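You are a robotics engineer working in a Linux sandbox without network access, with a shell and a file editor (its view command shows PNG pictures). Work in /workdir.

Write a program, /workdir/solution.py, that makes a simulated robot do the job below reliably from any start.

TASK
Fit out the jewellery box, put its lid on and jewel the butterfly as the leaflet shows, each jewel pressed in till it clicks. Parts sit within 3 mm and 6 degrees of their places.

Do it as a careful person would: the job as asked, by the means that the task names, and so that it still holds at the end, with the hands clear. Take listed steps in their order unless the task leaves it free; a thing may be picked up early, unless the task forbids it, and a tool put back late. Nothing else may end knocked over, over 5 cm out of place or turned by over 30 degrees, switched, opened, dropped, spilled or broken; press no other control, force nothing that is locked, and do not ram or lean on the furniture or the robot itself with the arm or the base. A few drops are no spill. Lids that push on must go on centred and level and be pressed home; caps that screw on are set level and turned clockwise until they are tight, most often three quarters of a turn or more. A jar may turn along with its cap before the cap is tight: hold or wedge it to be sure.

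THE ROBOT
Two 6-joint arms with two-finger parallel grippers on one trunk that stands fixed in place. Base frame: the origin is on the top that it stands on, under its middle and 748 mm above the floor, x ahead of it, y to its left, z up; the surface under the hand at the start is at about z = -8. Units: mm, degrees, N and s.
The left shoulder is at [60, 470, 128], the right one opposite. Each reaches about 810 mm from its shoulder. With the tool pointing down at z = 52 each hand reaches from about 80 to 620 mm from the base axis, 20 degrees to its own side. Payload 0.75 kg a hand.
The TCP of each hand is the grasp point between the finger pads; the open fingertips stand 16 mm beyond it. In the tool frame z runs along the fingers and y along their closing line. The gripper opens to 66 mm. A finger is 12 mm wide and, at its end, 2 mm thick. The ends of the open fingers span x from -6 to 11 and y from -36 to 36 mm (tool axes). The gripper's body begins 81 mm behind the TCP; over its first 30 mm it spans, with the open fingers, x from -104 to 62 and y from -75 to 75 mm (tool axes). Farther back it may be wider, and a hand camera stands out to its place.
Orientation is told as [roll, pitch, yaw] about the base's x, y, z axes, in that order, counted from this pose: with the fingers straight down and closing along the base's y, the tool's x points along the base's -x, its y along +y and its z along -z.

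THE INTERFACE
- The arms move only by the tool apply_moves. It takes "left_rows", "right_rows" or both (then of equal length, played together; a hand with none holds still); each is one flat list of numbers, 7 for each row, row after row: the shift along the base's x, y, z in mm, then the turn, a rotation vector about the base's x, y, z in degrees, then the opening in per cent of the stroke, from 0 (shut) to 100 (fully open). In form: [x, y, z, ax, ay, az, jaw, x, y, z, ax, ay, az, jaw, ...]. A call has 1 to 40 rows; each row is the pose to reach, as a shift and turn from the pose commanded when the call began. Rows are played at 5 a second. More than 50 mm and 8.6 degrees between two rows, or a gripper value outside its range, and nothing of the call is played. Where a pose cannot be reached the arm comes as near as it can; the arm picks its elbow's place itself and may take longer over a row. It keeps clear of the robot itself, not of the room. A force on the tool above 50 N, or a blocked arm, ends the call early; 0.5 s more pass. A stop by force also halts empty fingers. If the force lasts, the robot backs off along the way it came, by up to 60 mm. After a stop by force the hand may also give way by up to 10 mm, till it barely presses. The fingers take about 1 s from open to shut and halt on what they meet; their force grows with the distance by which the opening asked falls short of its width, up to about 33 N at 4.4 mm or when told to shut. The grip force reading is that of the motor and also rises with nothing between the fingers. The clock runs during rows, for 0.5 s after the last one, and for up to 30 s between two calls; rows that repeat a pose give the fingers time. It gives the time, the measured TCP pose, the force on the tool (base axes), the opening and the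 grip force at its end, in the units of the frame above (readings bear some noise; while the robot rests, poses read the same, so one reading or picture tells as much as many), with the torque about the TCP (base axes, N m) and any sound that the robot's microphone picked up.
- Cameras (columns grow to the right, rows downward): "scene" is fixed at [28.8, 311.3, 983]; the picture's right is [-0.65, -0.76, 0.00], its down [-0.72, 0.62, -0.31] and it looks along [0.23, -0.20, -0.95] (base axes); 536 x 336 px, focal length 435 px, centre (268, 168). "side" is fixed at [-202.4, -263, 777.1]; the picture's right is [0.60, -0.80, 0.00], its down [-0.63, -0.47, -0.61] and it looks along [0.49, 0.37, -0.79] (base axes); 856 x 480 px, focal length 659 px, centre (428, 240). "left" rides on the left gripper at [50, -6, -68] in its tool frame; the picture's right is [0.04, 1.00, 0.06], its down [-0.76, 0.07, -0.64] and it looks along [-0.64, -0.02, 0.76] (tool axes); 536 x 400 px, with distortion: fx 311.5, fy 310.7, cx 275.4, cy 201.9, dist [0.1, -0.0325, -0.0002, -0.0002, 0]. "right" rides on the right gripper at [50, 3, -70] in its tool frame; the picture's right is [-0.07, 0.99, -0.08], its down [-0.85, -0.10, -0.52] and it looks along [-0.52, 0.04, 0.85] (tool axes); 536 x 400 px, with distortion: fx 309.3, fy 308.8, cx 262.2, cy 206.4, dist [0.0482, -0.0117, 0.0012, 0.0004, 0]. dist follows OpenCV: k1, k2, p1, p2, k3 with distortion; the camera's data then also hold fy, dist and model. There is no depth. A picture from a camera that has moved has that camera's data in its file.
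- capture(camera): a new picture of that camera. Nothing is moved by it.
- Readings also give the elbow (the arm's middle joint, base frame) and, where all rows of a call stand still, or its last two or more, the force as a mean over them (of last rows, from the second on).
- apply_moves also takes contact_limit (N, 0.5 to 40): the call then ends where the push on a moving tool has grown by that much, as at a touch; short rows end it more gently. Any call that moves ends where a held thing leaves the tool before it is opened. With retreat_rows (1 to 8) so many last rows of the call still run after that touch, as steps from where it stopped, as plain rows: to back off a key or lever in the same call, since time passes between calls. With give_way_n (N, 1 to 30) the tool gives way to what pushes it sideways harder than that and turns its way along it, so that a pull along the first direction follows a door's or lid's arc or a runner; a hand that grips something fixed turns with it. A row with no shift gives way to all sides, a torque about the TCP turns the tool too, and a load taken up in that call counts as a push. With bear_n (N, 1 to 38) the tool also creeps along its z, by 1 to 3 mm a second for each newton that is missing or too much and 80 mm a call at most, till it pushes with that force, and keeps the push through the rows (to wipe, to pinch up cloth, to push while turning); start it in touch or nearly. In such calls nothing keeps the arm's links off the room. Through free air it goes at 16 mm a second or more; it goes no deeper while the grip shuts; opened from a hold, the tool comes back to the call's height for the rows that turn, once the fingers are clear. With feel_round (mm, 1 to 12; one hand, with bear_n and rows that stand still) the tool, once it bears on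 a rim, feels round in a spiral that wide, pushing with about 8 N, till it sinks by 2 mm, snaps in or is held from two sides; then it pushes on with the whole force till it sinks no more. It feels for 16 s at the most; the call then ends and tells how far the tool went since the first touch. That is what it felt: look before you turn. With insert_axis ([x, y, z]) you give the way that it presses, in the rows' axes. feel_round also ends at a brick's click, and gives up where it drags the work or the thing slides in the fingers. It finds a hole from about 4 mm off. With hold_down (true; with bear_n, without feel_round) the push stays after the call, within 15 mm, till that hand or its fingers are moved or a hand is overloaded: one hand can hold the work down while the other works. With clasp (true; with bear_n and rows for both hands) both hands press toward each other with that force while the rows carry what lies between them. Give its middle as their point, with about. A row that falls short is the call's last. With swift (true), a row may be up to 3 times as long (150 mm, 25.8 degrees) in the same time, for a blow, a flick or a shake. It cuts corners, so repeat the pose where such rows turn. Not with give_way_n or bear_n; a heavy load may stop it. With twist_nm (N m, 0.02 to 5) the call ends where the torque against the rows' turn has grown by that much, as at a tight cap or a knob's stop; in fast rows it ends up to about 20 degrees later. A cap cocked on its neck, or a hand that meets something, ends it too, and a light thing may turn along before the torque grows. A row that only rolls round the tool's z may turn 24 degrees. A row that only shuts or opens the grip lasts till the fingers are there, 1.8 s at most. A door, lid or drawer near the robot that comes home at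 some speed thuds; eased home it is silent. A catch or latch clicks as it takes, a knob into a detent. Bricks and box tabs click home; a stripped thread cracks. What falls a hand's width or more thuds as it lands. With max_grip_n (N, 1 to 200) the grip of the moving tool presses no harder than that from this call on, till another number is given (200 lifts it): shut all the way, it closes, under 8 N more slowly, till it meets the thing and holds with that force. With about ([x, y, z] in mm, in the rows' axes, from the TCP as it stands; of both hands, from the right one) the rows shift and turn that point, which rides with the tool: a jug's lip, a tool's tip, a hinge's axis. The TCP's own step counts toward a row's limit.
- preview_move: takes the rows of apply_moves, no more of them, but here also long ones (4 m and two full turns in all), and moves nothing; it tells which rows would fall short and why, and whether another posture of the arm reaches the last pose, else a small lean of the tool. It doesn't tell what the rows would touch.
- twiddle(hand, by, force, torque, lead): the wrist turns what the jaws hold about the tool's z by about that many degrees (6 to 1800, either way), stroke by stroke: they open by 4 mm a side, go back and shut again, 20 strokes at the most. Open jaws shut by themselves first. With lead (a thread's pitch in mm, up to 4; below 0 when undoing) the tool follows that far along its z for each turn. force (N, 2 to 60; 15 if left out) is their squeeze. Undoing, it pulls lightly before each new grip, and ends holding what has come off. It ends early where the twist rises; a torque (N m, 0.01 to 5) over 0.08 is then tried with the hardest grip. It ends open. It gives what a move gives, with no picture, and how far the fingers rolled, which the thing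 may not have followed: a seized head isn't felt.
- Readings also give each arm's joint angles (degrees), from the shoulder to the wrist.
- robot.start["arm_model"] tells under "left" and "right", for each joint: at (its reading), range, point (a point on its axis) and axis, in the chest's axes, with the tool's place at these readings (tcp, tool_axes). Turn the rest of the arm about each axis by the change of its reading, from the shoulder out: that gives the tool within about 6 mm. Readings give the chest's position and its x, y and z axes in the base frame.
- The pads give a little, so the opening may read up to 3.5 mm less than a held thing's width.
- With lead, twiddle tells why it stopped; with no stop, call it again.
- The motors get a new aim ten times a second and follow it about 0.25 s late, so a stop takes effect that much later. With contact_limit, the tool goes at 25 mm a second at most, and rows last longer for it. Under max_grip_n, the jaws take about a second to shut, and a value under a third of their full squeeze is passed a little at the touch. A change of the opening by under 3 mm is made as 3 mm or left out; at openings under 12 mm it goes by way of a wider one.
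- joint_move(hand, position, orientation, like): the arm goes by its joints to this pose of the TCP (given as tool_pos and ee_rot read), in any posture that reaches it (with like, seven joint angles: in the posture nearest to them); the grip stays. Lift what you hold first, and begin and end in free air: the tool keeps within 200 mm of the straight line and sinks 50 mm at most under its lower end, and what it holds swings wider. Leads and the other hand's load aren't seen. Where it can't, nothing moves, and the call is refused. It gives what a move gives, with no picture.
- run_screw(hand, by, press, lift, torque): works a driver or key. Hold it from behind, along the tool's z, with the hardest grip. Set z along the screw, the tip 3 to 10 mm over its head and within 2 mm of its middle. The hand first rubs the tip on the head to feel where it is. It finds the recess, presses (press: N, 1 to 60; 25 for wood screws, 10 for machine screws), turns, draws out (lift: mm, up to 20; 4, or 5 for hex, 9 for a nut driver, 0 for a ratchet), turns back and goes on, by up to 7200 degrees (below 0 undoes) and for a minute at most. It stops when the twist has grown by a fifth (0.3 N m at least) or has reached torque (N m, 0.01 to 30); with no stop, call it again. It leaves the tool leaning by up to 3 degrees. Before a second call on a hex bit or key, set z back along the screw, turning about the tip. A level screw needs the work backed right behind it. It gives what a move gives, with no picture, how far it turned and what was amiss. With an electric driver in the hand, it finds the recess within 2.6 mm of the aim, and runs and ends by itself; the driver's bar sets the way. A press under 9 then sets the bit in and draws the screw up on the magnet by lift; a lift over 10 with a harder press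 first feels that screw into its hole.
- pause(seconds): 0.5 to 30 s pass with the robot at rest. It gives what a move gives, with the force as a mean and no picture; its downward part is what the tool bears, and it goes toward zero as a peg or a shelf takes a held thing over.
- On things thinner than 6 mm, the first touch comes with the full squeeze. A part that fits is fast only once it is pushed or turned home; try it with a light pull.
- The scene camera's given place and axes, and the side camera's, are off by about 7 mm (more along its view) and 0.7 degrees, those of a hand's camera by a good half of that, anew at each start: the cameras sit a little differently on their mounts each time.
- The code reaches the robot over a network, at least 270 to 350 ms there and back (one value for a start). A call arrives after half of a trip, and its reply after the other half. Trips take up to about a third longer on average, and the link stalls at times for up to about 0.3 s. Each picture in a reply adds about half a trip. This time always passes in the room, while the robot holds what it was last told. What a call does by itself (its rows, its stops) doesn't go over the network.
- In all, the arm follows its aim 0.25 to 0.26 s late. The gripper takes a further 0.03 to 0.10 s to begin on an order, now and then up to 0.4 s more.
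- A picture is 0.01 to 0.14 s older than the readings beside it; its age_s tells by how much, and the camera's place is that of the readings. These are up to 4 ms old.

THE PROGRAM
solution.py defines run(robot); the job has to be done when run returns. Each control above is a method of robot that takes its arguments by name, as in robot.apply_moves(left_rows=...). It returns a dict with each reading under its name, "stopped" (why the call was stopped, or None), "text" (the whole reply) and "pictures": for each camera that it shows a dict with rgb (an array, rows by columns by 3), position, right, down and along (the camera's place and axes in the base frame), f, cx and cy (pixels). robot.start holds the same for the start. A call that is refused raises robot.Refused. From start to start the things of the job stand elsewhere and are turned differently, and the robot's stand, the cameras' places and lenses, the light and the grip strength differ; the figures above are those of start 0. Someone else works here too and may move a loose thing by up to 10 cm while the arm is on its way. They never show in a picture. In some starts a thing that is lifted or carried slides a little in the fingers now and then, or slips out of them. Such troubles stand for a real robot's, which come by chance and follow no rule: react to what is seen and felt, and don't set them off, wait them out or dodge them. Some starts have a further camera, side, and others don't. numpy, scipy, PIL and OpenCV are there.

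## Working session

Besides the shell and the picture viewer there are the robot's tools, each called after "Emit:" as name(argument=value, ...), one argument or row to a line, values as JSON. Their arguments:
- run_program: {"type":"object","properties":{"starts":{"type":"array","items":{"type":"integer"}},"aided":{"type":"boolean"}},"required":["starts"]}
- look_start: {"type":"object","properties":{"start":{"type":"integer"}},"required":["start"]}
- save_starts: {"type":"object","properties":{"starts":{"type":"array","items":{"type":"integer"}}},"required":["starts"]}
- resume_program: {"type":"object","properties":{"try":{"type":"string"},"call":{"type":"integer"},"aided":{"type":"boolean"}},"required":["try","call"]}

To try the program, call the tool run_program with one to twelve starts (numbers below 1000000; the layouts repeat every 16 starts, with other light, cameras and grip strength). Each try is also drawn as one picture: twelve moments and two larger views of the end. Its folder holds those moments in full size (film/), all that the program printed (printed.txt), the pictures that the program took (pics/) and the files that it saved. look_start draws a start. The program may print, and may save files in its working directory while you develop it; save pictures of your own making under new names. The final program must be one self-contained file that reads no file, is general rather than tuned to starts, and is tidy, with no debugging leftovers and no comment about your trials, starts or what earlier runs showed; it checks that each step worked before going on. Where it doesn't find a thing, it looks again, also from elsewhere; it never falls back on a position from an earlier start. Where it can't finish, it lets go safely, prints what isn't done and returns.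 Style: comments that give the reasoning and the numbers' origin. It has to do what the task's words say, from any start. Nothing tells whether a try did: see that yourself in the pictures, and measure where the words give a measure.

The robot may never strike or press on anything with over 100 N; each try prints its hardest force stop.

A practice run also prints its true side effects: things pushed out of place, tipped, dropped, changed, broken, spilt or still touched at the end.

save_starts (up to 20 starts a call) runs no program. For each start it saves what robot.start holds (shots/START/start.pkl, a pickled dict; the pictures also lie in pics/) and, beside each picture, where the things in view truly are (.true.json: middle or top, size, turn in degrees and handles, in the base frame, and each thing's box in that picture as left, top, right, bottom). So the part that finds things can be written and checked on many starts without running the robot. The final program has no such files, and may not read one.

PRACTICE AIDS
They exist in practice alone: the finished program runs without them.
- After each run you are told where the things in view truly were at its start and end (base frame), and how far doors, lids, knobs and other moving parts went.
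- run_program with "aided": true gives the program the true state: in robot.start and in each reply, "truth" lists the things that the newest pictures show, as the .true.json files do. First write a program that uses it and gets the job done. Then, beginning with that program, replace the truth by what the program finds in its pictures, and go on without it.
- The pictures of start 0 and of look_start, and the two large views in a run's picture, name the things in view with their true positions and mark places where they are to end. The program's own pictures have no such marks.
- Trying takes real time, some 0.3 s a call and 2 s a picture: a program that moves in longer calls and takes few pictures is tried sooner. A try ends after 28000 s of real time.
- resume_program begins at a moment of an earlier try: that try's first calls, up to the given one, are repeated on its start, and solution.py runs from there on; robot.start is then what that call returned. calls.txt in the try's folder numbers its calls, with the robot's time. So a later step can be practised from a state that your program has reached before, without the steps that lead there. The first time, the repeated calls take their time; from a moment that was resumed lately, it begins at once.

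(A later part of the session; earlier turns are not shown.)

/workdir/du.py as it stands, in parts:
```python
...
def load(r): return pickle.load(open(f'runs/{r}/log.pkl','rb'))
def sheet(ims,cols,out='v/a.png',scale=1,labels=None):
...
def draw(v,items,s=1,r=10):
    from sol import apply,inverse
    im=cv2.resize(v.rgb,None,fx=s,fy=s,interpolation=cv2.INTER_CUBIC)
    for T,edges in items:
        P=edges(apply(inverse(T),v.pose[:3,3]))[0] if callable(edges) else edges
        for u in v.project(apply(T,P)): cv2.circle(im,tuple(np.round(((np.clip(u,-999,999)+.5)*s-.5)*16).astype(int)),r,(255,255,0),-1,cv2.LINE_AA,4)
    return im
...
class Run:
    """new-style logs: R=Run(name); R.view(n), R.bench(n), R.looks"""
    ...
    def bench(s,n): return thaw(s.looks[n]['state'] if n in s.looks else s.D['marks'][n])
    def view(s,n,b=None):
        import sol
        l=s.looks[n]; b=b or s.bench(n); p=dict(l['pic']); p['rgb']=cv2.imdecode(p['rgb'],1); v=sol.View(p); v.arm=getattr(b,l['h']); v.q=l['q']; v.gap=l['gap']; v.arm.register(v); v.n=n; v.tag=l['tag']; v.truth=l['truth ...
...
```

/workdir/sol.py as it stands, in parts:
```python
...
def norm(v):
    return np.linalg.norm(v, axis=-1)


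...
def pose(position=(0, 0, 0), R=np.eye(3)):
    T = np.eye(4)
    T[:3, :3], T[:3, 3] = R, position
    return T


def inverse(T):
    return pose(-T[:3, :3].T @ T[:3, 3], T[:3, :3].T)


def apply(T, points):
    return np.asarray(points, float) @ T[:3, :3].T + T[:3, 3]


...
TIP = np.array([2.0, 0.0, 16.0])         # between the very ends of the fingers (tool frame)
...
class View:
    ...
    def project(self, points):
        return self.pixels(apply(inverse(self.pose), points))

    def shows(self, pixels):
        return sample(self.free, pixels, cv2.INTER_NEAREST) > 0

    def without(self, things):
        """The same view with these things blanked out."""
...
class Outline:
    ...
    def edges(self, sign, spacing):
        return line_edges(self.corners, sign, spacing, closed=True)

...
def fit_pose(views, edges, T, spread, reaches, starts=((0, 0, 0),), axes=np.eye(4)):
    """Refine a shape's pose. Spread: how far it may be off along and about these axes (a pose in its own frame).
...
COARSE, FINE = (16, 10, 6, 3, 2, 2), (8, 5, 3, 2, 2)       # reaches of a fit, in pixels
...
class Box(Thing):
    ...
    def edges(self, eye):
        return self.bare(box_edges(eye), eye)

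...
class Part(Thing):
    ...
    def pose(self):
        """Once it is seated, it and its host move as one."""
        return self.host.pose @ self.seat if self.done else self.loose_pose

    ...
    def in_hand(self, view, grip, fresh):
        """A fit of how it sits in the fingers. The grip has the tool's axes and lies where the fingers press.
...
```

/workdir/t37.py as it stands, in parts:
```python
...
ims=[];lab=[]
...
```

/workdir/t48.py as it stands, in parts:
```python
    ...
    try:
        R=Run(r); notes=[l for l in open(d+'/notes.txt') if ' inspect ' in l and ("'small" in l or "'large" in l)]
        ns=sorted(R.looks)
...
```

View /workdir/v/a.png

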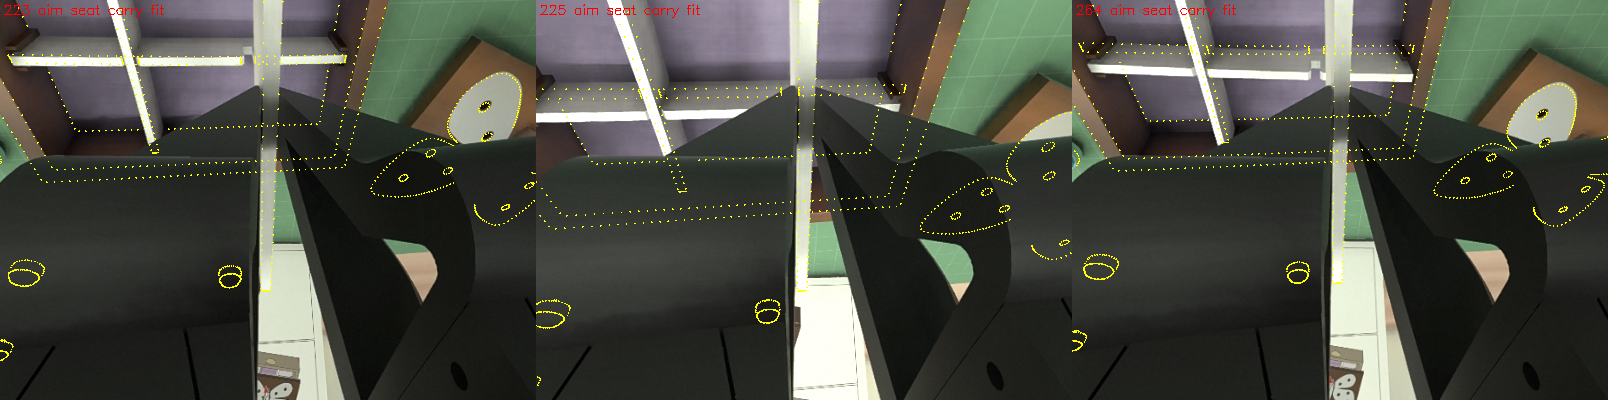

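```bash
cd /workdir && cat src/10_geometry* src/20_arm*
```

```text
import copy
import itertools
import re
from collections import namedtuple
from functools import partial

import cv2
import numpy as np
from scipy.interpolate import CubicSpline
from scipy.linalg import block_diag
from scipy.optimize import least_squares
from scipy.spatial.transform import Rotation

# ---------------------------------------------------------------------------------------------
# Geometry. Lengths are in mm and angles in degrees; a pose is a 4 x 4 matrix.
# ---------------------------------------------------------------------------------------------

X, Y, Z = np.eye(3)


def unit(v):
    v = np.asarray(v, float)
    return v / np.maximum(np.linalg.norm(v, axis=-1, keepdims=True), 1e-9)


def norm(v):
    return np.linalg.norm(v, axis=-1)


def blend(a, b, share):
    return a + (b - a) * share


def wrap(angle, period=360.0):
    return (angle + period / 2) % period - period / 2


def rot_y(angle):
    c, s = np.cos(np.radians(angle)), np.sin(np.radians(angle))
    return np.array([[c, 0, s], [0, 1, 0], [-s, 0, c]])


def rot_z(angle):
    c, s = np.cos(np.radians(angle)), np.sin(np.radians(angle))
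    return np.array([[c, -s, 0], [s, c, 0], [0, 0, 1]])


def rot(vector):
    return cv2.Rodrigues(np.radians(np.asarray(vector, float)))[0]


def rot_vector(R):
    return Rotation.from_matrix(R).as_rotvec(degrees=True)


def pose(position=(0, 0, 0), R=np.eye(3)):
    T = np.eye(4)
    T[:3, :3], T[:3, 3] = R, position
    return T


def inverse(T):
    return pose(-T[:3, :3].T @ T[:3, 3], T[:3, :3].T)


def apply(T, points):
    return np.asarray(points, float) @ T[:3, :3].T + T[:3, 3]


def shifted(T, shift):
    return pose(T[:3, 3] + shift, T[:3, :3])


def twist_pose(twist):
    """The pose for a shift and a rotation vector, six numbers."""
    return pose(twist[:3], rot(twist[3:]))


def pose_twist(T):
    return np.r_[T[:3, 3], rot_vector(T[:3, :3])]


def heading(vector):
    return np.degrees(np.arctan2(vector[1], vector[0]))


def angle_between(a, b):
    return np.degrees(np.arccos(np.clip(unit(a) @ unit(b), -1, 1)))


def grid(xs, ys, zs=(0,)):
    return np.array(list(itertools.product(xs, ys, zs)), float)


def bounds(points, margin=0.0):
    return np.array([points.min(0) - margin, points.max(0) + margin])


def ring(radius, count, z=0.0):
    a = np.arange(count) * 2 * np.pi / count
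    return np.c_[radius * np.cos(a), radius * np.sin(a), np.full(count, z)]


def helix(top, bottom, radius):
    """Points that circle on their way down: a turn for every 4 mm, in eight steps."""
    heights = np.arange(top, bottom, -0.5)
    return np.resize(ring(radius, 8), (len(heights), 3)) + np.outer(heights, Z)


def tilt(T):
    return angle_between(T[:3, 2], Z)


def level(T):
    """The pose, set upright by the shortest turn."""
    return pose(T[:3, 3], rot(unit(np.cross(T[:3, 2] + 1e-6 * X, Z)) * tilt(T)) @ T[:3, :3])

# ---------------------------------------------------------------------------------------------
# The arms.
# ---------------------------------------------------------------------------------------------

class Trouble(Exception):
    """A step went wrong. Whoever catches this looks again and starts the step afresh."""


FINGERS_DOWN = np.diag([-1.0, 1.0, -1.0])
STROKE = 66.0
JOINTS = [0, 1, 3, 4, 5, 6]              # the third of the seven joint readings is a dummy
ELBOW_BEND = 11.23                       # the upper arm leans forward by this at zero (from arm_model)
# From stepping each joint to and fro: its stiffness in N m per degree, and how far friction holds it off its
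# command when it bears no load. The arm sags as if this weight (N) hung on its fingertips.
STIFFNESS = np.array([1.5, 3.2, 3.8, 1.5, 1.5, 0.2])
PLAY = np.array([0.15, 0.1, 0.15, 0.15, 0.27, 0.15])
WEIGHT = 7.0
NEAREST = 170.0                          # any nearer to its own shoulder, the hand would meet the arm's base
TIP = np.array([2.0, 0.0, 16.0])         # between the very ends of the fingers (tool frame)
# The gripper's rails, the bracket on one side of them and the camera on the other.
HAND_POINTS = np.vstack([grid((-35, 35), (-75, -35, 0, 35, 75), (-70,)), grid((-104, -70), (-30, 30), (-81, -140)),
                         grid((40, 70), (-20, 20), (-55,))])


class Arm:
    """One arm: its kinematics, its errors, and moves that make up for its friction."""

    def __init__(self, robot, name):
        self.robot, self.name = robot, name
        model = robot.start["arm_model"][name]
        points = np.array(model["point"])
        self.side = np.sign(model["axis"][0][2])                 # the left arm is the mirror image
        self.shoulder = points[1] + robot.start["chest position"]
        self.upper, self.fore = norm(points[3] - points[1]), norm(points[5] - points[3])
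        self.hand = norm(model["tcp"] - points[5])
        self.limits = (np.array(model["range"])[JOINTS] + (2, -2)).T
        self.errors = np.zeros(18)       # zero errors of the joints, twist of the shoulder, twist of the hand
        self.learnt = np.zeros((2, 6))   # further lag of each joint going up and going down
        self.opening = STROKE
        self.load = self.grasp = self.hold = None    # the part in the fingers, and its pose in the tool's frame
        self.hold_seen = self.clicked = False
        self.read(robot.start)
        self.aim, self.aim_known = self.command(self.q, 0), False
        self.mount = inverse(self.chain(self.q)[0]) @ View(robot.start["pictures"][name]).pose

    def chain(self, q):
        """The tool's pose as the motors tell it, with a point on each joint's axis and that axis."""
        waist = rot_z(self.side * q[0])
        elbow = self.shoulder + (waist @ rot_y(q[1] + ELBOW_BEND))[:, 2] * self.upper
        fore = waist @ rot_y(q[1] + q[2]) @ rot_z(self.side * q[3])
        wrist = elbow + fore[:, 2] * self.fore
        tool = fore @ rot_y(q[4]) @ rot_z(self.side * q[5])
        axes = [self.side * Z, waist[:, 1], waist[:, 1], self.side * fore[:, 2], fore[:, 1], self.side * tool[:, 2]]
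        return pose(wrist + tool[:, 2] * self.hand, tool), [self.shoulder] * 2 + [elbow] + [wrist] * 3, axes

    def unchain(self, T, least_bend=0.0):
        """The joints for such a pose, elbow up and wrist bent down. Out of reach, it comes as near as it can."""
        wrist = T[:3, 3] - T[:3, 2] * self.hand - self.shoulder
        cosine = np.clip((wrist @ wrist - self.upper ** 2 - self.fore ** 2) / (2 * self.upper * self.fore), -1, 1)
        bend = max(np.arccos(cosine), np.radians(least_bend))
        lean = np.arctan2(norm(wrist[:2]), wrist[2]) - np.arctan2(self.fore * np.sin(bend),
                                                                 self.upper + self.fore * cosine)
        M = (rot_z(heading(wrist)) @ rot_y(np.degrees(lean + bend))).T @ T[:3, :3]
        return np.array([self.side * heading(wrist), np.degrees(lean) - ELBOW_BEND, np.degrees(bend) + ELBOW_BEND,
                         self.side * heading(M[:, 2]), angle_between(M[:, 2], Z),
                         self.side * heading((-M[2, 0], M[2, 1]))])

    def tool(self, q=None, errors=None):
        """Where the fingers truly are at these joint readings."""
        errors = self.errors if errors is None else errors
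        T = shifted(self.chain((self.q if q is None else q) + errors[:6])[0], -self.shoulder)
        return shifted(twist_pose(errors[6:12]) @ T @ twist_pose(errors[12:]), self.shoulder)

    def joints_for(self, T, near=None):
        """The readings at which the fingers truly have this pose; if asked, near to others and within the limits."""
        zeros, base, hand = self.errors.reshape(3, 6)
        T = inverse(twist_pose(base)) @ shifted(T, -self.shoulder) @ inverse(twist_pose(hand))
        q = self.unchain(shifted(T, self.shoulder), least_bend=12) - zeros
        return q if near is None else (near + wrap(q - near)).clip(*self.limits)

    def reaches(self, T):
        return norm((self.tool(self.joints_for(T).clip(*self.limits)) - T)[:3, 3]) < 1.5

    def margin(self, T):
        """By how many degrees this pose is clear of the joints' limits; below zero it is out of reach."""
        q = self.joints_for(T)
        clear = np.minimum(q - self.limits[0], self.limits[1] - q)
        own_base = (norm((T[:3, 3] - self.shoulder)[:2]) - NEAREST) / 3
        # The last joint needs some range to spare for corrections. A nearly straight elbow or wrist makes small
        # moves of the tool into large ones of the joints.
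        return min(clear.min(), clear[5] - 6, q[2] - ELBOW_BEND - 22, q[4] - 20, own_base)

    def read(self, reply):
        turn = Rotation.from_euler("xyz", reply[self.name + "_ee_rot"], degrees=True).as_matrix()
        self.q = self.unchain(pose(reply[self.name + "_tool_pos"], turn @ FINGERS_DOWN))
        self.gap = reply[self.name + "_finger_gap"]
        self.push = reply[self.name + "_wrist_force"][2]
        self.reply = reply

    def lowest(self, T):
        """The height of the lowest point of the hand, and of what it holds, at this pose."""
        held = [apply(self.hold, self.load.hull)] if self.load else []
        return apply(T, np.vstack([TIP, HAND_POINTS] + held))[:, 2].min()

    def rehome(self, T):
        """Go to a pose in free air by an absolute command, so that the commanded pose is known."""
        self.aim = self.command(self.joints_for(T, self.q), 0).clip(*self.limits)
        T = self.chain(self.aim)[0]
        turn = Rotation.from_matrix(T[:3, :3] @ FINGERS_DOWN).as_euler("xyz", degrees=True)
        self.read(self.robot.joint_move(hand=self.name, position=T[:3, 3].tolist(), orientation=turn.tolist(),
                                        like=np.insert(self.aim, 2, 0).tolist()))
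        self.aim_known = True

    def play(self, aims, **options):
        """Command these joint angles one after the other, a row each (more where a step is too long)."""
        steps, ahead = [self.aim], list(np.clip(aims, *self.limits))[::-1]
        while ahead:
            twist = pose_twist(inverse(self.chain(steps[-1])[0]) @ self.chain(ahead[-1])[0])
            if norm(twist[:3]) > 48 or norm(twist[3:]) > 8.3:
                ahead.append((steps[-1] + ahead[-1]) / 2)
            else:
                steps.append(ahead.pop())
        for first in range(1, len(steps), 40):
            start, rows = self.chain(self.aim)[0], []
            for aim in steps[first:first + 40]:
                T = self.chain(aim)[0]
                rows += [*(T - start)[:3, 3], *rot_vector(T[:3, :3] @ start[:3, :3].T), 100 * self.opening / STROKE]
            reply = self.robot.apply_moves(**{self.name + "_rows": [float(v) for v in rows]}, **options)
            self.read(reply)
            self.aim = aim
            for sound in re.findall("snap|click|pop", "".join(re.findall("heard.*", reply["text"]))):
                self.clicked = sound != "pop"
            if reply["stopped"] or "out of reach" in reply["text"]:
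                self.aim, self.aim_known = self.q, False
                raise Trouble(f"the {self.name} arm fell short: {reply['stopped'] or 'out of reach'}")

    def command(self, q, way):
        """What to command for the joints to come to these angles, each going its way (+1, -1, or 0 if unknown)."""
        sag = self.yielding(-WEIGHT * Z, q)
        return q - sag + way * (PLAY + 0.6 * np.abs(sag)) - np.abs(way) * np.where(way > 0, *self.learnt)

    def follow(self, path, learn=True):
        """Lead the joints along a path. In free air, what each then falls short by is made up for next time."""
        anchor, way, aims = self.q, np.zeros(6), [self.aim]
        for q in path:
            going = (np.abs(q - anchor) > 0.1) | ((q - anchor) * way > 0)
            way, anchor = np.where(going, np.sign(q - anchor), way), np.where(going, q, anchor)
            aims.append(np.where(going, self.command(q, way), aims[-1]))
        self.play(aims[1:] + aims[-1:])
        if learn:
            self.learnt += 0.35 * np.clip(self.q - path[-1], -0.4, 0.4) * [way > 0, way < 0]
            self.learnt = self.learnt.clip(-0.6, 0.6)

    def swing(self, up, over, T):
        """A long move by way of two high poses, slowing at the end. Shoulder and elbow flatten the others' arc."""
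        def reaches(q):
            tool, points, _ = self.chain(q)
            return ([tool[:3, 3], points[-1]] - self.shoulder) @ rot_z(self.side * q[0]) @ X

        path, goal = [self.q], self.joints_for(T).clip(*self.limits)
        for last in (self.joints_for(up, self.q), self.joints_for(over, goal), goal):
            first = path[-1]
            start, end = self.tool(first), self.tool(last)
            count = round(max(norm((end - start)[:3, 3]) / 38, norm(last - first) / 9) + 0.45)
            for share in np.arange(1, count) / count:
                q, straight = blend(first, last, share), blend(start, end, share)[:3, 3] - self.shoulder
                # Neither fingers nor wrist come nearer to the arm's base than they are at the ends.
                wanted = np.minimum(reaches(first), reaches(last)).clip((norm(straight[:2]), 0))
                for _ in range(2):
                    shift = rot_z(self.side * q[0]) @ X * (wanted - reaches(q)).max()
                    shift[2] = blend(self.lowest(start), self.lowest(end), share) - self.lowest(self.tool(q))
                    _, shoulder, elbow, *_ = self.unchain(shifted(self.chain(q)[0], shift), least_bend=12) - q
                    q = q + (0, shoulder, elbow, 0, -(shoulder + elbow) * np.cos(np.radians(q[3])), 0)
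                path.append(q.clip(*self.limits))
            path += [last] * (count > 0)
        if len(path) > 1:
            self.follow(path[1:-1] + [blend(*path[-2:], 0.75), path[-1]])

    def glide(self, *poses, step=12.0, learn=True):
        """Straight moves of up to so many mm a row. They end slowly, since the joints overshoot a quick stop."""
        path, left = [], 0.0
        for start, end in list(zip((self.tool(), *poses), poses))[::-1]:
            twist = pose_twist(inverse(start) @ end)
            length = rest = max(norm(twist[:3]), 2 * norm(twist[3:]), 0.1)
            while rest > 0:
                path.append(self.joints_for(start @ twist_pose(twist * rest / length), self.q))
                stride = min(step, 1.4 + 0.3 * left)
                rest, left = rest - stride, left + stride
        self.follow(path[::-1], learn)

    def settle(self, T, within=0.7):
        """Get onto a pose. Tiny steps only make the joints stick and slip, so each try is a new, steady run-up."""
        goal = self.joints_for(T, self.q)
        for _ in range(6):
            miss = apply(T, TIP) - apply(self.tool(), TIP)
            twisted = abs(pose_twist(inverse(self.tool()) @ T)[5]) > 0.7 * within
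            if norm(miss * (1, 1, 0.4)) < within and not twisted:
                return
            aside = abs(np.cross(unit(T[:3, 3] - self.shoulder), miss)[2]) > 0.6 * within
            run_up = self.joints_for(shifted(T, Z * 7), goal) - goal + np.array([0.8, 0, 0, -1.4, 0, 0]) * aside
            run_up[5] += 1.4 * (aside or twisted)
            self.follow([goal + run_up * share for share in (0.6, 1, 1, 0.8, 0.6, 0.4, 0.2, 0)])

    def over(self, T):
        """How high the tool is over a pose."""
        return self.tool()[2, 3] - T[2, 3]

    def lower(self, T, least=-4.0):
        """Go down toward a pose, 3 mm at a time, till the tool trails as if something bore it with 4 N."""
        height, give = self.over(T), self.over(self.tool(self.q + self.yielding(-4 * Z, self.q)))
        while least < self.over(T) < height + give:
            height = min(height, self.over(T)) - 3
            self.glide(shifted(T, Z * height), step=2, learn=False)

    def bear(self, force):
        """Push straight down with about this force (N), by leading each joint by as much as it gives under it."""
        aim = self.command(self.q, 0) + self.yielding(-Z * force, self.q)
        self.play([(self.aim + aim) / 2, aim, aim])

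    def jaws(self, opening, **options):
        self.opening = min(opening, STROKE)
        self.play([self.aim] * 2, **options)

    def yielding(self, force, q):
        """How far the joints give way to a force on the fingertips."""
        T, points, axes = self.chain(q + self.errors[:6])
        return np.cross(axes, apply(T, TIP) - points) @ force / 1000 / STIFFNESS

    def look(self):
        view = View(self.robot.capture(camera=self.name)["pictures"][self.name])
        view.arm, view.q, view.gap = self, self.q, self.gap
        self.register(view)
        if self.load:
            self.load.pose = self.tool() @ self.hold
        return view

    def register(self, view):
        """Give a picture of this hand its true pose, and blank the fingers out."""
        view.pose = self.tool(view.q) @ self.mount
        view.free[:] = 1
        # Behind the outline a finger swells into its carriage, which fills the picture's corner.
        outline = np.vstack([(24, 90, -38), (22, 40, -38), FINGER, (-32, 8, -64), (-32, 150, -64)]) + Y * view.gap / 2
        for points in (outline, outline * MIRROR_Y):
            chain = line_edges(points, spacing=1.0, closed=True)[0]
            pixels = view.pixels(apply(inverse(self.mount), chain)).round().astype(np.int32)
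            cv2.fillPoly(view.free, [pixels], 0)
            cv2.polylines(view.free, [pixels], True, 0, 5)

    def fit_mount(self, views):
        """Find the camera's true place on the hand from the fingers' outline; it errs most along its view."""
        targets = [(view, lambda eye, gap=view.gap: finger_edges(gap),
                    lambda twist: inverse(self.mount @ twist_pose(twist))) for view in views]
        for view in views:
            view.free[:] = 1
        spread = np.diag([3, 3, 6, 0.3, 0.3, 0.3]) ** 2
        best = max((fit_edges(targets, spread, (32, 16, 8, 4, 2), np.r_[start, 0, 0, 0])
                    for start in grid((-3, 3), (0,), (-10, 0, 10))), key=lambda fit: fit.found)
        if best.share < 0.6:
            raise Trouble(f"the {self.name} camera does not see its fingers")
        self.mount = self.mount @ twist_pose(best.values)
        for view in views:
            self.register(view)
```

```bash
cd /workdir && cat > t54.py <<'E'
# coarse against fine tracking of the host in aim pictures
from du import *; from sol import *; import sys,glob,os
np.set_printoptions(precision=1)
N=0
for d in sorted(glob.glob('runs/02[1-3]_*'))[int(sys.argv[1])::2]:
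    r=os.path.basename(d); R=Run(r)
    for l in open(d+'/notes.txt'):
        if ' track box 3' not in l: continue
        n=int(l.split()[0])
        if R.looks[n]['tag'][0]!='aim': continue
        b=R.bench(n); v=R.view(n,b); v=v.without([v.arm.load]); h=b.box; N+=1
        spread = np.array([1, 1, 0.3, 0.01, 0.01, 0.5]) * 3
        c,f=[fit_pose([v], h.edges, h.pose, spread, x) for x in (COARSE,FINE)]
        P,D,_=h.edges(apply(inverse(h.pose),v.pose[:3,3])); ok=v.shows(v.project(apply(h.pose,P))); nx,ny=(np.abs(D[ok,:2])>.9).sum(0)
        if norm(c.values[:2]-f.values[:2])>1.2 or min(nx,ny)<16: print(r,n,v.arm.load.name,'coarse %.2f/%d'%(c.share,c.found),c.values[:2],'fine %.2f/%d'%(f.share,f.found),f.values[:2],'edges along x,y',nx,ny)
print(N)
E
export OMP_NUM_THREADS=1; time (python3 t54.py 0 & python3 t54.py 1; wait) 2>&1 | tail -60
```

```text
021_start33 142 long divider coarse 0.93/151 [-0.2  0.6] fine 0.93/151 [-0.2  0.6] edges along x,y 160 2
021_start38 139 long divider coarse 0.93/156 [-0.   0.3] fine 0.92/156 [-0.   0.3] edges along x,y 168 2
021_start53 137 long divider coarse 0.87/137 [ 0.5 -0.1] fine 0.88/138 [ 0.5 -0.1] edges along x,y 152 6
021_start56 137 long divider coarse 0.80/135 [ 0.3 -0.5] fine 0.80/135 [ 0.3 -0.5] edges along x,y 168 2
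021_start59 141 long divider coarse 0.92/135 [ 0.6 -0.2] fine 0.92/135 [ 0.6 -0.2] edges along x,y 146 1
021_start61 136 long divider coarse 0.96/131 [ 0.7 -0.7] fine 0.96/131 [ 0.7 -0.7] edges along x,y 133 3
022_start41 141 long divider coarse 0.90/139 [-0.   0.2] fine 0.90/139 [-0.   0.2] edges along x,y 155 2
022_start50 144 long divider coarse 0.92/131 [-0.4 -0.1] fine 0.92/131 [-0.4 -0.1] edges along x,y 141 2
022_start57 138 long divider coarse 0.88/96 [-0.  -0.4] fine 0.87/95 [-0.1 -0.4] edges along x,y 108 1
022_start57 192 short divider coarse 0.97/119 [ 0.  -0.1] fine 0.97/119 [-0.  -0.1] edges along x,y 13 113
022_start63 138 long divider coarse 0.87/125 [ 0.2 -0.2] fine 0.87/125 [ 0.2 -0.2] edges along x,y 143 3
022_start68 138 long divider coarse 0.84/141 [0.1 0.3] fine 0.85/144 [0.1 0.3] edges along x,y 165 6
022_start75 140 long divider coarse 0.91/150 [0.  0.3] fine 0.91/150 [0.  0.3] edges along x,y 165 0
022_start75 383 ring pad coarse 0.97/146 [-7.4  0.5] fine 0.28/43 [1.4 0.5] edges along x,y 14 142
023_start41 139 long divider coarse 0.86/128 [-0.2  0.5] fine 0.86/128 [-0.1  0.5] edges along x,y 149 1
023_start67 133 long divider coarse 0.85/120 [0.  0.2] fine 0.85/120 [0.  0.2] edges along x,y 142 0
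023_start75 139 long divider coarse 0.90/150 [-0.  -0.3] fine 0.90/150 [-0.  -0.3] edges along x,y 168 1
023_start81 197 long divider coarse 0.92/124 [0.6 0. ] fine 0.92/124 [0.6 0. ] edges along x,y 134 3
023_start83 133 long divider coarse 0.87/119 [ 0.4 -0. ] fine 0.88/120 [ 0.4 -0. ] edges along x,y 129 8
023_start86 140 long divider coarse 0.95/139 [-0.   0.1] fine 0.94/138 [-0.   0.1] edges along x,y 147 0
90
021_start41 143 long divider coarse 0.86/131 [0.  0.4] fine 0.88/135 [-0.1  0.4] edges along x,y 152 1
021_start58 145 long divider coarse 0.93/149 [ 0.2 -0.5] fine 0.93/149 [ 0.2 -0.5] edges along x,y 160 2
021_start60 134 long divider coarse 0.90/134 [ 0.  -0.3] fine 0.91/135 [ 0.  -0.3] edges along x,y 151 0
021_start62 137 long divider coarse 0.94/132 [-0.1  0.2] fine 0.94/132 [-0.1  0.2] edges along x,y 130 14
022_start54 140 long divider coarse 0.92/108 [-0.   0.1] fine 0.92/108 [-0.   0.1] edges along x,y 117 1
022_start60 133 long divider coarse 0.90/132 [ 0. -1.] fine 0.90/132 [-0. -1.] edges along x,y 149 0
022_start67 133 long divider coarse 0.82/115 [0.  0.3] fine 0.82/116 [0.  0.3] edges along x,y 141 0
022_start67 225 short divider coarse 1.00/150 [ 0.4 -0.2] fine 1.00/150 [ 0.4 -0.2] edges along x,y 14 141
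022_start74 137 long divider coarse 0.91/137 [ 0.6 -0.4] fine 0.91/137 [ 0.6 -0.4] edges along x,y 152 2
022_start78 144 long divider coarse 0.92/148 [ 0.2 -0.2] fine 0.93/148 [ 0.2 -0.2] edges along x,y 157 6
023_start57 141 long divider coarse 0.93/100 [-0.  -0.4] fine 0.92/99 [-0.  -0.4] edges along x,y 108 1
023_start74 144 long divider coarse 0.89/135 [ 0.3 -0.4] fine 0.86/132 [ 0.2 -0.4] edges along x,y 150 4
023_start78 139 long divider coarse 0.93/149 [0.3 0.3] fine 0.94/150 [0.3 0.3] edges along x,y 154 7
023_start82 139 long divider coarse 0.93/133 [ 0.2 -0.3] fine 0.93/133 [ 0.2 -0.3] edges along x,y 141 2
023_start85 133 long divider coarse 0.91/181 [-1.3  0.5] fine 0.91/181 [-1.3  0.5] edges along x,y 192 11
023_start90 138 long divider coarse 0.97/91 [-0.3  0.2] fine 0.97/91 [-0.3  0.2] edges along x,y 88 6
023_start90 223 short divider coarse 0.92/80 [-0.4 -9.4] fine 0.99/72 [-0.5 -0.3] edges along x,y 11 64
023_start90 231 short divider coarse 0.87/65 [ 0.2 -0.9] fine 0.87/65 [ 0.2 -0.9] edges along x,y 11 67
97
real	0m6.145s
user	0m9.060s
sys	0m2.203s
```

```bash
cd /workdir && cat > t55.py <<'E'
# when are things moved by the other person?
from du import *; import glob,os,sys
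for d in sorted(glob.glob('runs/'+sys.argv[1]+'_*')):
    r=os.path.basename(d); D=load(r); last={}; out=[]; shut=0
    for l in D['log']:
        if l['kind']=='apply_moves' and 'pick' in l['tag'] and 'jaws' in l['tag'] and list(l['args'].values())[0][-1]==0: shut=l['n']
        if l['kind']!='look' or not l['truth']: continue
        for t in l['truth']:
            k=t['name']
            if sum(k==u['name'] for u in l['truth'])>1 or 'jewel' in k.split()[-1] or 'short' in k: continue
            c=np.array(t['centre'])
            if k in last and np.linalg.norm(c-last[k][1])>12 and (shut<last[k][0] and l['gap']>60 and last[k][2]>60 or 'box' in k): out.append('%s %d-%d %.0fmm'%(k,last[k][0],l['n'],np.linalg.norm(c-last[k][1])))
            last[k]=(l['n'],c,l['gap'])
    if out: print(r,out)
E
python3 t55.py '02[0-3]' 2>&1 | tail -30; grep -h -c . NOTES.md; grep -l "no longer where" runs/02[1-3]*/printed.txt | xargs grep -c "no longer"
```

```text
020_start42 ['walnut jewellery box 52-54 100mm']
023_start81 ['walnut jewellery box 33-35 55mm']
28
runs/021_start33/printed.txt:1
runs/021_start41/printed.txt:6
runs/021_start55/printed.txt:1
runs/021_start56/printed.txt:1
runs/021_start59/printed.txt:1
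runs/021_start62/printed.txt:1
runs/022_start41/printed.txt:6
runs/022_start57/printed.txt:2
runs/022_start60/printed.txt:1
runs/023_start67/printed.txt:1
runs/023_start74/printed.txt:3
```

```bash
cd /workdir && for s in 75 67 85; do echo "--- $s"; grep -B14 -A8 TROUBLE runs/023_start$s/notes.txt | grep -v "track box" | cut -c1-190 | head -34; done
```

```text
--- 75
208 546s inspect left True ['short div'] [391.5 -18.   23.8] y87 t0 TRUE short div [391 -19  24] y86 t0 
208 546s plan left lean -10 at [-22.   0.   4.] cost 2.49 open 14.00 direct 0.2s
212 557s track short divider 3 True 1.00/68 [ 0.1 -0.5  0.2  0.  -0.  -0. ]
214 560s track short divider 1 True 1.00/68 [-0.   0.1  0.1  0.  -0.  -0. ]
218 571s lower from [ 1.  -1.3  1. ] to [ 1.  -1.3  1. ] push 4.80
220 572s check_hold gap 2.70 0.86/44 [-3.4 -0.1 -1.2 -0.1 -1.8 -0.4]  slid [-4.7  0.  -0.7] [-0.1 -1.8 -0.4] TRUE short div [391 -19  24] y86 t0
223 580s check_hold gap 2.70 0.71/36 [ 0.1 -0.1 -0.7 -0.   0.5 -0. ]  slid [-4.5  0.  -1.2] [-0.1 -1.4 -0.4] TRUE short div [321 200 118] y74 t2
225 583s check_hold gap 2.70 0.78/39 [ 0.2  0.1 -0.3  0.   0.2  0.1]  slid [-4.3  0.1 -1.5] [-0.  -1.2 -0.3] TRUE short div [322 200  81] y74 t3
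233 612s check_hold gap 2.70 0.34/17 [-0.  -0.2 -0.4 -0.  -0.3  0.7] UNSEEN slid [-4.3  0.1 -1.5] [-0.  -1.2 -0.3] TRUE short div [322 203 113] y74 t19
235 616s check_hold gap 2.70 0.43/21 [0.  0.1 1.4 0.1 0.7 0.9] UNSEEN slid [-4.3  0.1 -1.5] [-0.  -1.2 -0.3] TRUE short div [323 202  76] y74 t18
235 616s TROUBLE the short divider has shifted in the fingers
238 625s check_hold gap 3.10 0.29/15 [-0.  -0.1 -0.2 -0.  -0.1  0.2] UNSEEN slid [-4.3  0.1 -1.5] [-0.  -1.2 -0.3] TRUE short div [156 252  32] y179 t22
244 636s lower from [0.1 0.9 6.2] to [-0.   0.2 -4. ] push 24.70
253 653s inspect left True ['short div'] [157.5 250.3  11.5] y-0 t0 TRUE short div [160 252  12] y179 t0 
253 653s plan left lean 0 at [-22.   0.   4.] cost 0.21 open 14.00 direct 0.1s
257 662s track short divider 3 True 1.00/68 [ 0.7 -0.2  0.6  0.   0.   0. ]
259 665s track short divider 1 True 1.00/68 [-0.1 -0.2 -0.   0.   0.   0. ]
261 670s lower from [-0.  -0.7  0.1] to [-0.  -0.7  0.1] push 4.70
263 672s check_hold gap 2.70 1.00/52 [ 0.2 -0.  -0.5 -0.   0.2 -0.2]  slid [ 0.3  0.1 -0.3] [-0.   0.2 -0.2] TRUE short div [160 253  12] y179 t0
--- 67
275 711s check_hold gap 34.10 0.75/98 [ 0.2  0.1 -0.2 -0.2  0.9 -0.1]  slid [ 0.   0.1 -0.1] [-0.6  2.1  0.1] TRUE purple ri [274  53  71] y26 t1
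283 735s lower from [2.  2.6 7.5] to [2.5 3.7 2.8] push 14.50
290 754s in_box 0.65/209 [-2.   2.6 -0.8  4.5  0.4  0.3]
290 754s inspect left True ['ring pad'] [283.3  48.8  40.9] y-155 t39 TRUE purple ri [280  50  39] y26 t38 off [ -2.    1.4  21.6 -39.5   0.5   0.2]
290 754s plan right lean 0 at [0.  0.  2.5] cost 10.09 open 55.00 direct 0.1s
295 769s track ring pad 3 True 0.75/118 [ 0.3 -0.7  0.4  0.   0.  -0.5]
297 772s track ring pad 1 True 0.79/123 [ 0.5  0.2  0.1 -0.   0.  -0. ]
302 784s lower from [ 0.1 -0.3  1.9] to [ 0.7 -1.   1.3] push 5.20
304 786s check_hold gap 33.80 0.75/101 [ 1.  -0.1  1.4  0.1 -3.1 -0.1]  slid [-0.7 -0.1  1.9] [ 0.1 -3.4 -0.1] TRUE purple ri [281  51  37] y25 t32
308 800s check_hold gap 33.80 0.64/90 [-1.2  0.   2.1  0.  -3.4  0.1]  slid [-2.4 -0.1  4. ] [ 0.2 -6.8  0. ] TRUE purple ri [271  47  90] y-154 t3
308 800s TROUBLE the ring pad has swivelled in the fingers
311 809s check_hold gap 33.80 0.85/118 [ 0.  -0.  -0.1  0.1 -0.2  0.1]  slid [-2.4 -0.1  3.9] [ 0.3 -7.   0.1] TRUE purple ri [138 -50  36] y90 t1
316 819s lower from [-0.3  1.   6.2] to [-1.6  0.7  0. ] push 17.90
324 841s inspect left True ['ring pad'] [140.6 -49.5  10.1] y90 t1 TRUE purple ri [138 -49   9] y90 t0 
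324 841s plan right lean 0 at [0.  0.  2.5] cost 0.79 open 55.00 direct 0.3s
329 858s track ring pad 3 FAILED 0.31/49 [ 0.4  0.2  1.1 -0.  -0.   3.8]
329 858s TROUBLE the ring pad is no longer where it was
335 875s inspect left FAILED ['ring pad'] [140.6 -49.5  10.1] y-90 t1 TRUE purple ri [130   7   9] y93 t0 
358 925s inspect left True ['ring pad'] [133.4   5.9  10. ] y-87 t2 TRUE purple ri [130   7   9] y93 t0 
358 925s take_stock board [ 309.5 -258.6   -5.4] y-85 t0 [ 231 -127]2 [ 245 -349]1 [ 275 -220]1 [ 277 -260]2 [ 233 -222]1 [ 241 -307]1 [ 287 -345]1 [ 283 -303]2 [ 237 -264]2 [ 271 -176]1 [ 2
362 934s inspect left True ['ring pad'] [133.4   6.5  10.2] y-87 t1 TRUE purple ri [130   7   9] y93 t0 
362 934s plan left lean 10 at [0.  0.5 2.7] cost 3.09 open 55.00 direct 0.4s
366 943s track ring pad 3 True 0.98/152 [-0.   0.1  0.4 -0.   0.   0.1]
368 945s track ring pad 1 True 0.97/150 [ 0.1 -0.3  0.  -0.   0.   0.1]
372 957s lower from [-0.1  0.2  0.6] to [-0.1  0.2  0.6] push 4.70
--- 85
266 668s check_hold gap 32.20 0.67/87 [ 0.2  0.  -0.3  0.2  0.3  0.1]  slid [-0.9 -0.   0.1] [0.2 1.4 0.3] TRUE purple ri [253   8  70] y-89 t1
276 698s check_hold gap 32.20 0.66/84 [-0.  -0.   0.1  0.1 -2.   0. ]  slid [-1.2 -0.1  0.2] [ 0.4 -0.6  0.3] TRUE purple ri [254   7 109] y-89 t3
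278 701s check_hold gap 32.20 0.65/83 [ 0.2  0.  -0.2  0.1  0.2  0.1]  slid [-1.  -0.1  0. ] [ 0.5 -0.4  0.4] TRUE purple ri [254   7  70] y-89 t1
283 718s check_hold gap 32.20 0.66/85 [ 0.2 -0.1 -0.2  0.1 -0.9 -0.2]  slid [-0.9 -0.2 -0.2] [ 0.6 -1.3  0.2] TRUE purple ri [254   7 111] y-89 t2
285 721s check_hold gap 32.20 0.64/82 [-0.1  0.1  0.1 -0.1 -0.1  0.2]  slid [-1.  -0.1 -0.1] [ 0.6 -1.4  0.4] TRUE purple ri [254   8  70] y-88 t1
292 743s check_hold gap 32.20 0.65/85 [-0.1 -0.   0.   0.1 -1.5 -0.1]  slid [-1.2 -0.2 -0.1] [ 0.6 -2.9  0.3] TRUE purple ri [254   8 107] y-89 t3
294 746s check_hold gap 32.20 0.65/84 [ 0.1  0.  -0.1  0.   0.2  0.1]  slid [-1.1 -0.1 -0.2] [ 0.7 -2.8  0.4] TRUE purple ri [254   8  70] y-89 t1
297 760s TROUBLE the ring pad does not go in
300 766s check_hold gap 32.20 0.84/109 [-0.1  0.  -0.   0.  -1.1 -0.1]  slid [-1.3 -0.1 -0.2] [ 0.7 -3.8  0.4] TRUE purple ri [361   1  32] y-50 t2
306 777s lower from [-1.3 -0.   7.1] to [-1.1 -0.3  0.1] push 16.30
314 801s inspect left True ['ring pad'] [359.8   1.1   9.8] y-49 t1 TRUE purple ri [360   3   7] y-49 t0 
314 801s plan left lean 0 at [0.  0.  2.5] cost 0.39 open 55.00 direct 0.3s
318 810s track ring pad 3 True 0.96/150 [ 0.7  0.   0.5 -0.   0.   0.1]
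320 812s track ring pad 1 True 0.93/145 [ 0.   0.1  0.1 -0.   0.   0. ]
325 826s lower from [-0.   0.2  1.3] to [-0.   0.2  1.3] push 5.00
327 827s check_hold gap 32.20 0.80/106 [-0.7  0.1 -1.1  0.1 -0.3 -0.2]  slid [-0.8  0.1  0.2] [ 0.1 -0.4 -0.2] TRUE purple ri [360   3   7] y-49 t0
```

```bash
cd /workdir && cat t37.py; export OMP_NUM_THREADS=1; grep -n "^21[4-9]\|^22[0-3]" runs/023_start75/notes.txt | cut -c1-200; python3 - <<'E'
from du import *; from sol import *
np.set_printoptions(precision=1)
R=Run('023_start75'); n=220; b=R.bench(n); v=R.view(n,b); a=v.arm; p=a.load
grip=inverse(a.hold) @ pose(TIP - 4 * Z)
print('hold0',(a.hold-inverse(a.grasp.pose))[:3,3])
spread=np.array(p.slack,float); ims=[draw(v,[(p.pose,p.edges)],2,14)]
for st in [0*X,2*X,-2*X,4*X,*np.outer((2.5, -2.5), spread * np.eye(6)[4])]:
    f=fit_pose([v], p.edges, p.pose, spread, COARSE, [st], grip); print(st,f.share,f.found,f.values)
    f=fit_pose([v], p.edges, p.pose, spread, FINE, [st], grip); print('   fine',f.share,f.found,f.values)
f=p.in_hand(v,grip,True); ims.append(draw(v,[(f.pose,p.edges)],2,14))
sheet([i[:,300:800] for i in ims],2)
E
```

```text
from du import *; from sol import *; import sys
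ims=[];lab=[]
for a in sys.argv[1:]:
    r,n=a.split(':'); R=Run(r if '_' in r else '021_start'+r); n=int(n); b=R.bench(n); v=R.view(n,b)
    ims.append(draw(v,[(t.pose,t.edges) for t in (b.lid if b.lid.done else b.box,v.arm.load) if t],r=8)); lab.append(a)
sheet(ims,3,labels=lab)
45:214 560s track short divider 1 True 1.00/68 [-0.   0.1  0.1  0.  -0.  -0. ]
46:218 571s lower from [ 1.  -1.3  1. ] to [ 1.  -1.3  1. ] push 4.80
47:220 572s check_hold gap 2.70 0.86/44 [-3.4 -0.1 -1.2 -0.1 -1.8 -0.4]  slid [-4.7  0.  -0.7] [-0.1 -1.8 -0.4] TRUE short div [391 -19  24] y86 t0
48:223 580s check_hold gap 2.70 0.71/36 [ 0.1 -0.1 -0.7 -0.   0.5 -0. ]  slid [-4.5  0.  -1.2] [-0.1 -1.4 -0.4] TRUE short div [321 200 118] y74 t2
49:223 580s track box 3 True 0.90/201 [-0.1  0.2  0.3  0.  -0.   0. ]
hold0 [-0.8  0.   1.1]
[0. 0. 0.] 0.8627450980392157 44 [-3.4 -0.1 -1.2 -0.1 -1.8 -0.4]
   fine 0.5714285714285714 28 [ 0.9 -0.1 -0.6 -0.1 -1.7 -0.4]
[2. 0. 0.] 0.8627450980392157 44 [-3.4 -0.1 -1.2 -0.  -1.7 -0.3]
   fine 0.5714285714285714 28 [ 0.8 -0.1 -0.7 -0.1 -1.7 -0.4]
[-2. -0. -0.] 0.8627450980392157 44 [-3.4 -0.1 -1.2 -0.1 -1.8 -0.4]
   fine 0.8627450980392157 44 [-3.5 -0.1 -1.2 -0.1 -1.8 -0.4]
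[4. 0. 0.] 0.6326530612244898 31 [ 5.5 -0.1 -0.3 -0.1 -1.7 -0.4]
   fine 0.5306122448979592 26 [ 0.8 -0.1 -0.7 -0.1 -1.8 -0.4]
[0.  0.  0.  0.  3.8 0. ] 0.72 36 [-3.2  0.3 -0.9  0.1 -0.7 -0. ]
   fine 0.673469387755102 33 [-3.   0.2 -0.8  0.1 -0.  -0. ]
[-0.  -0.  -0.  -0.  -3.8 -0. ] 0.8627450980392157 44 [-3.4 -0.1 -1.2 -0.1 -1.8 -0.4]
   fine 0.7708333333333334 37 [-2.   0.3 -1.2  0.1 -2.4  0.1]
```

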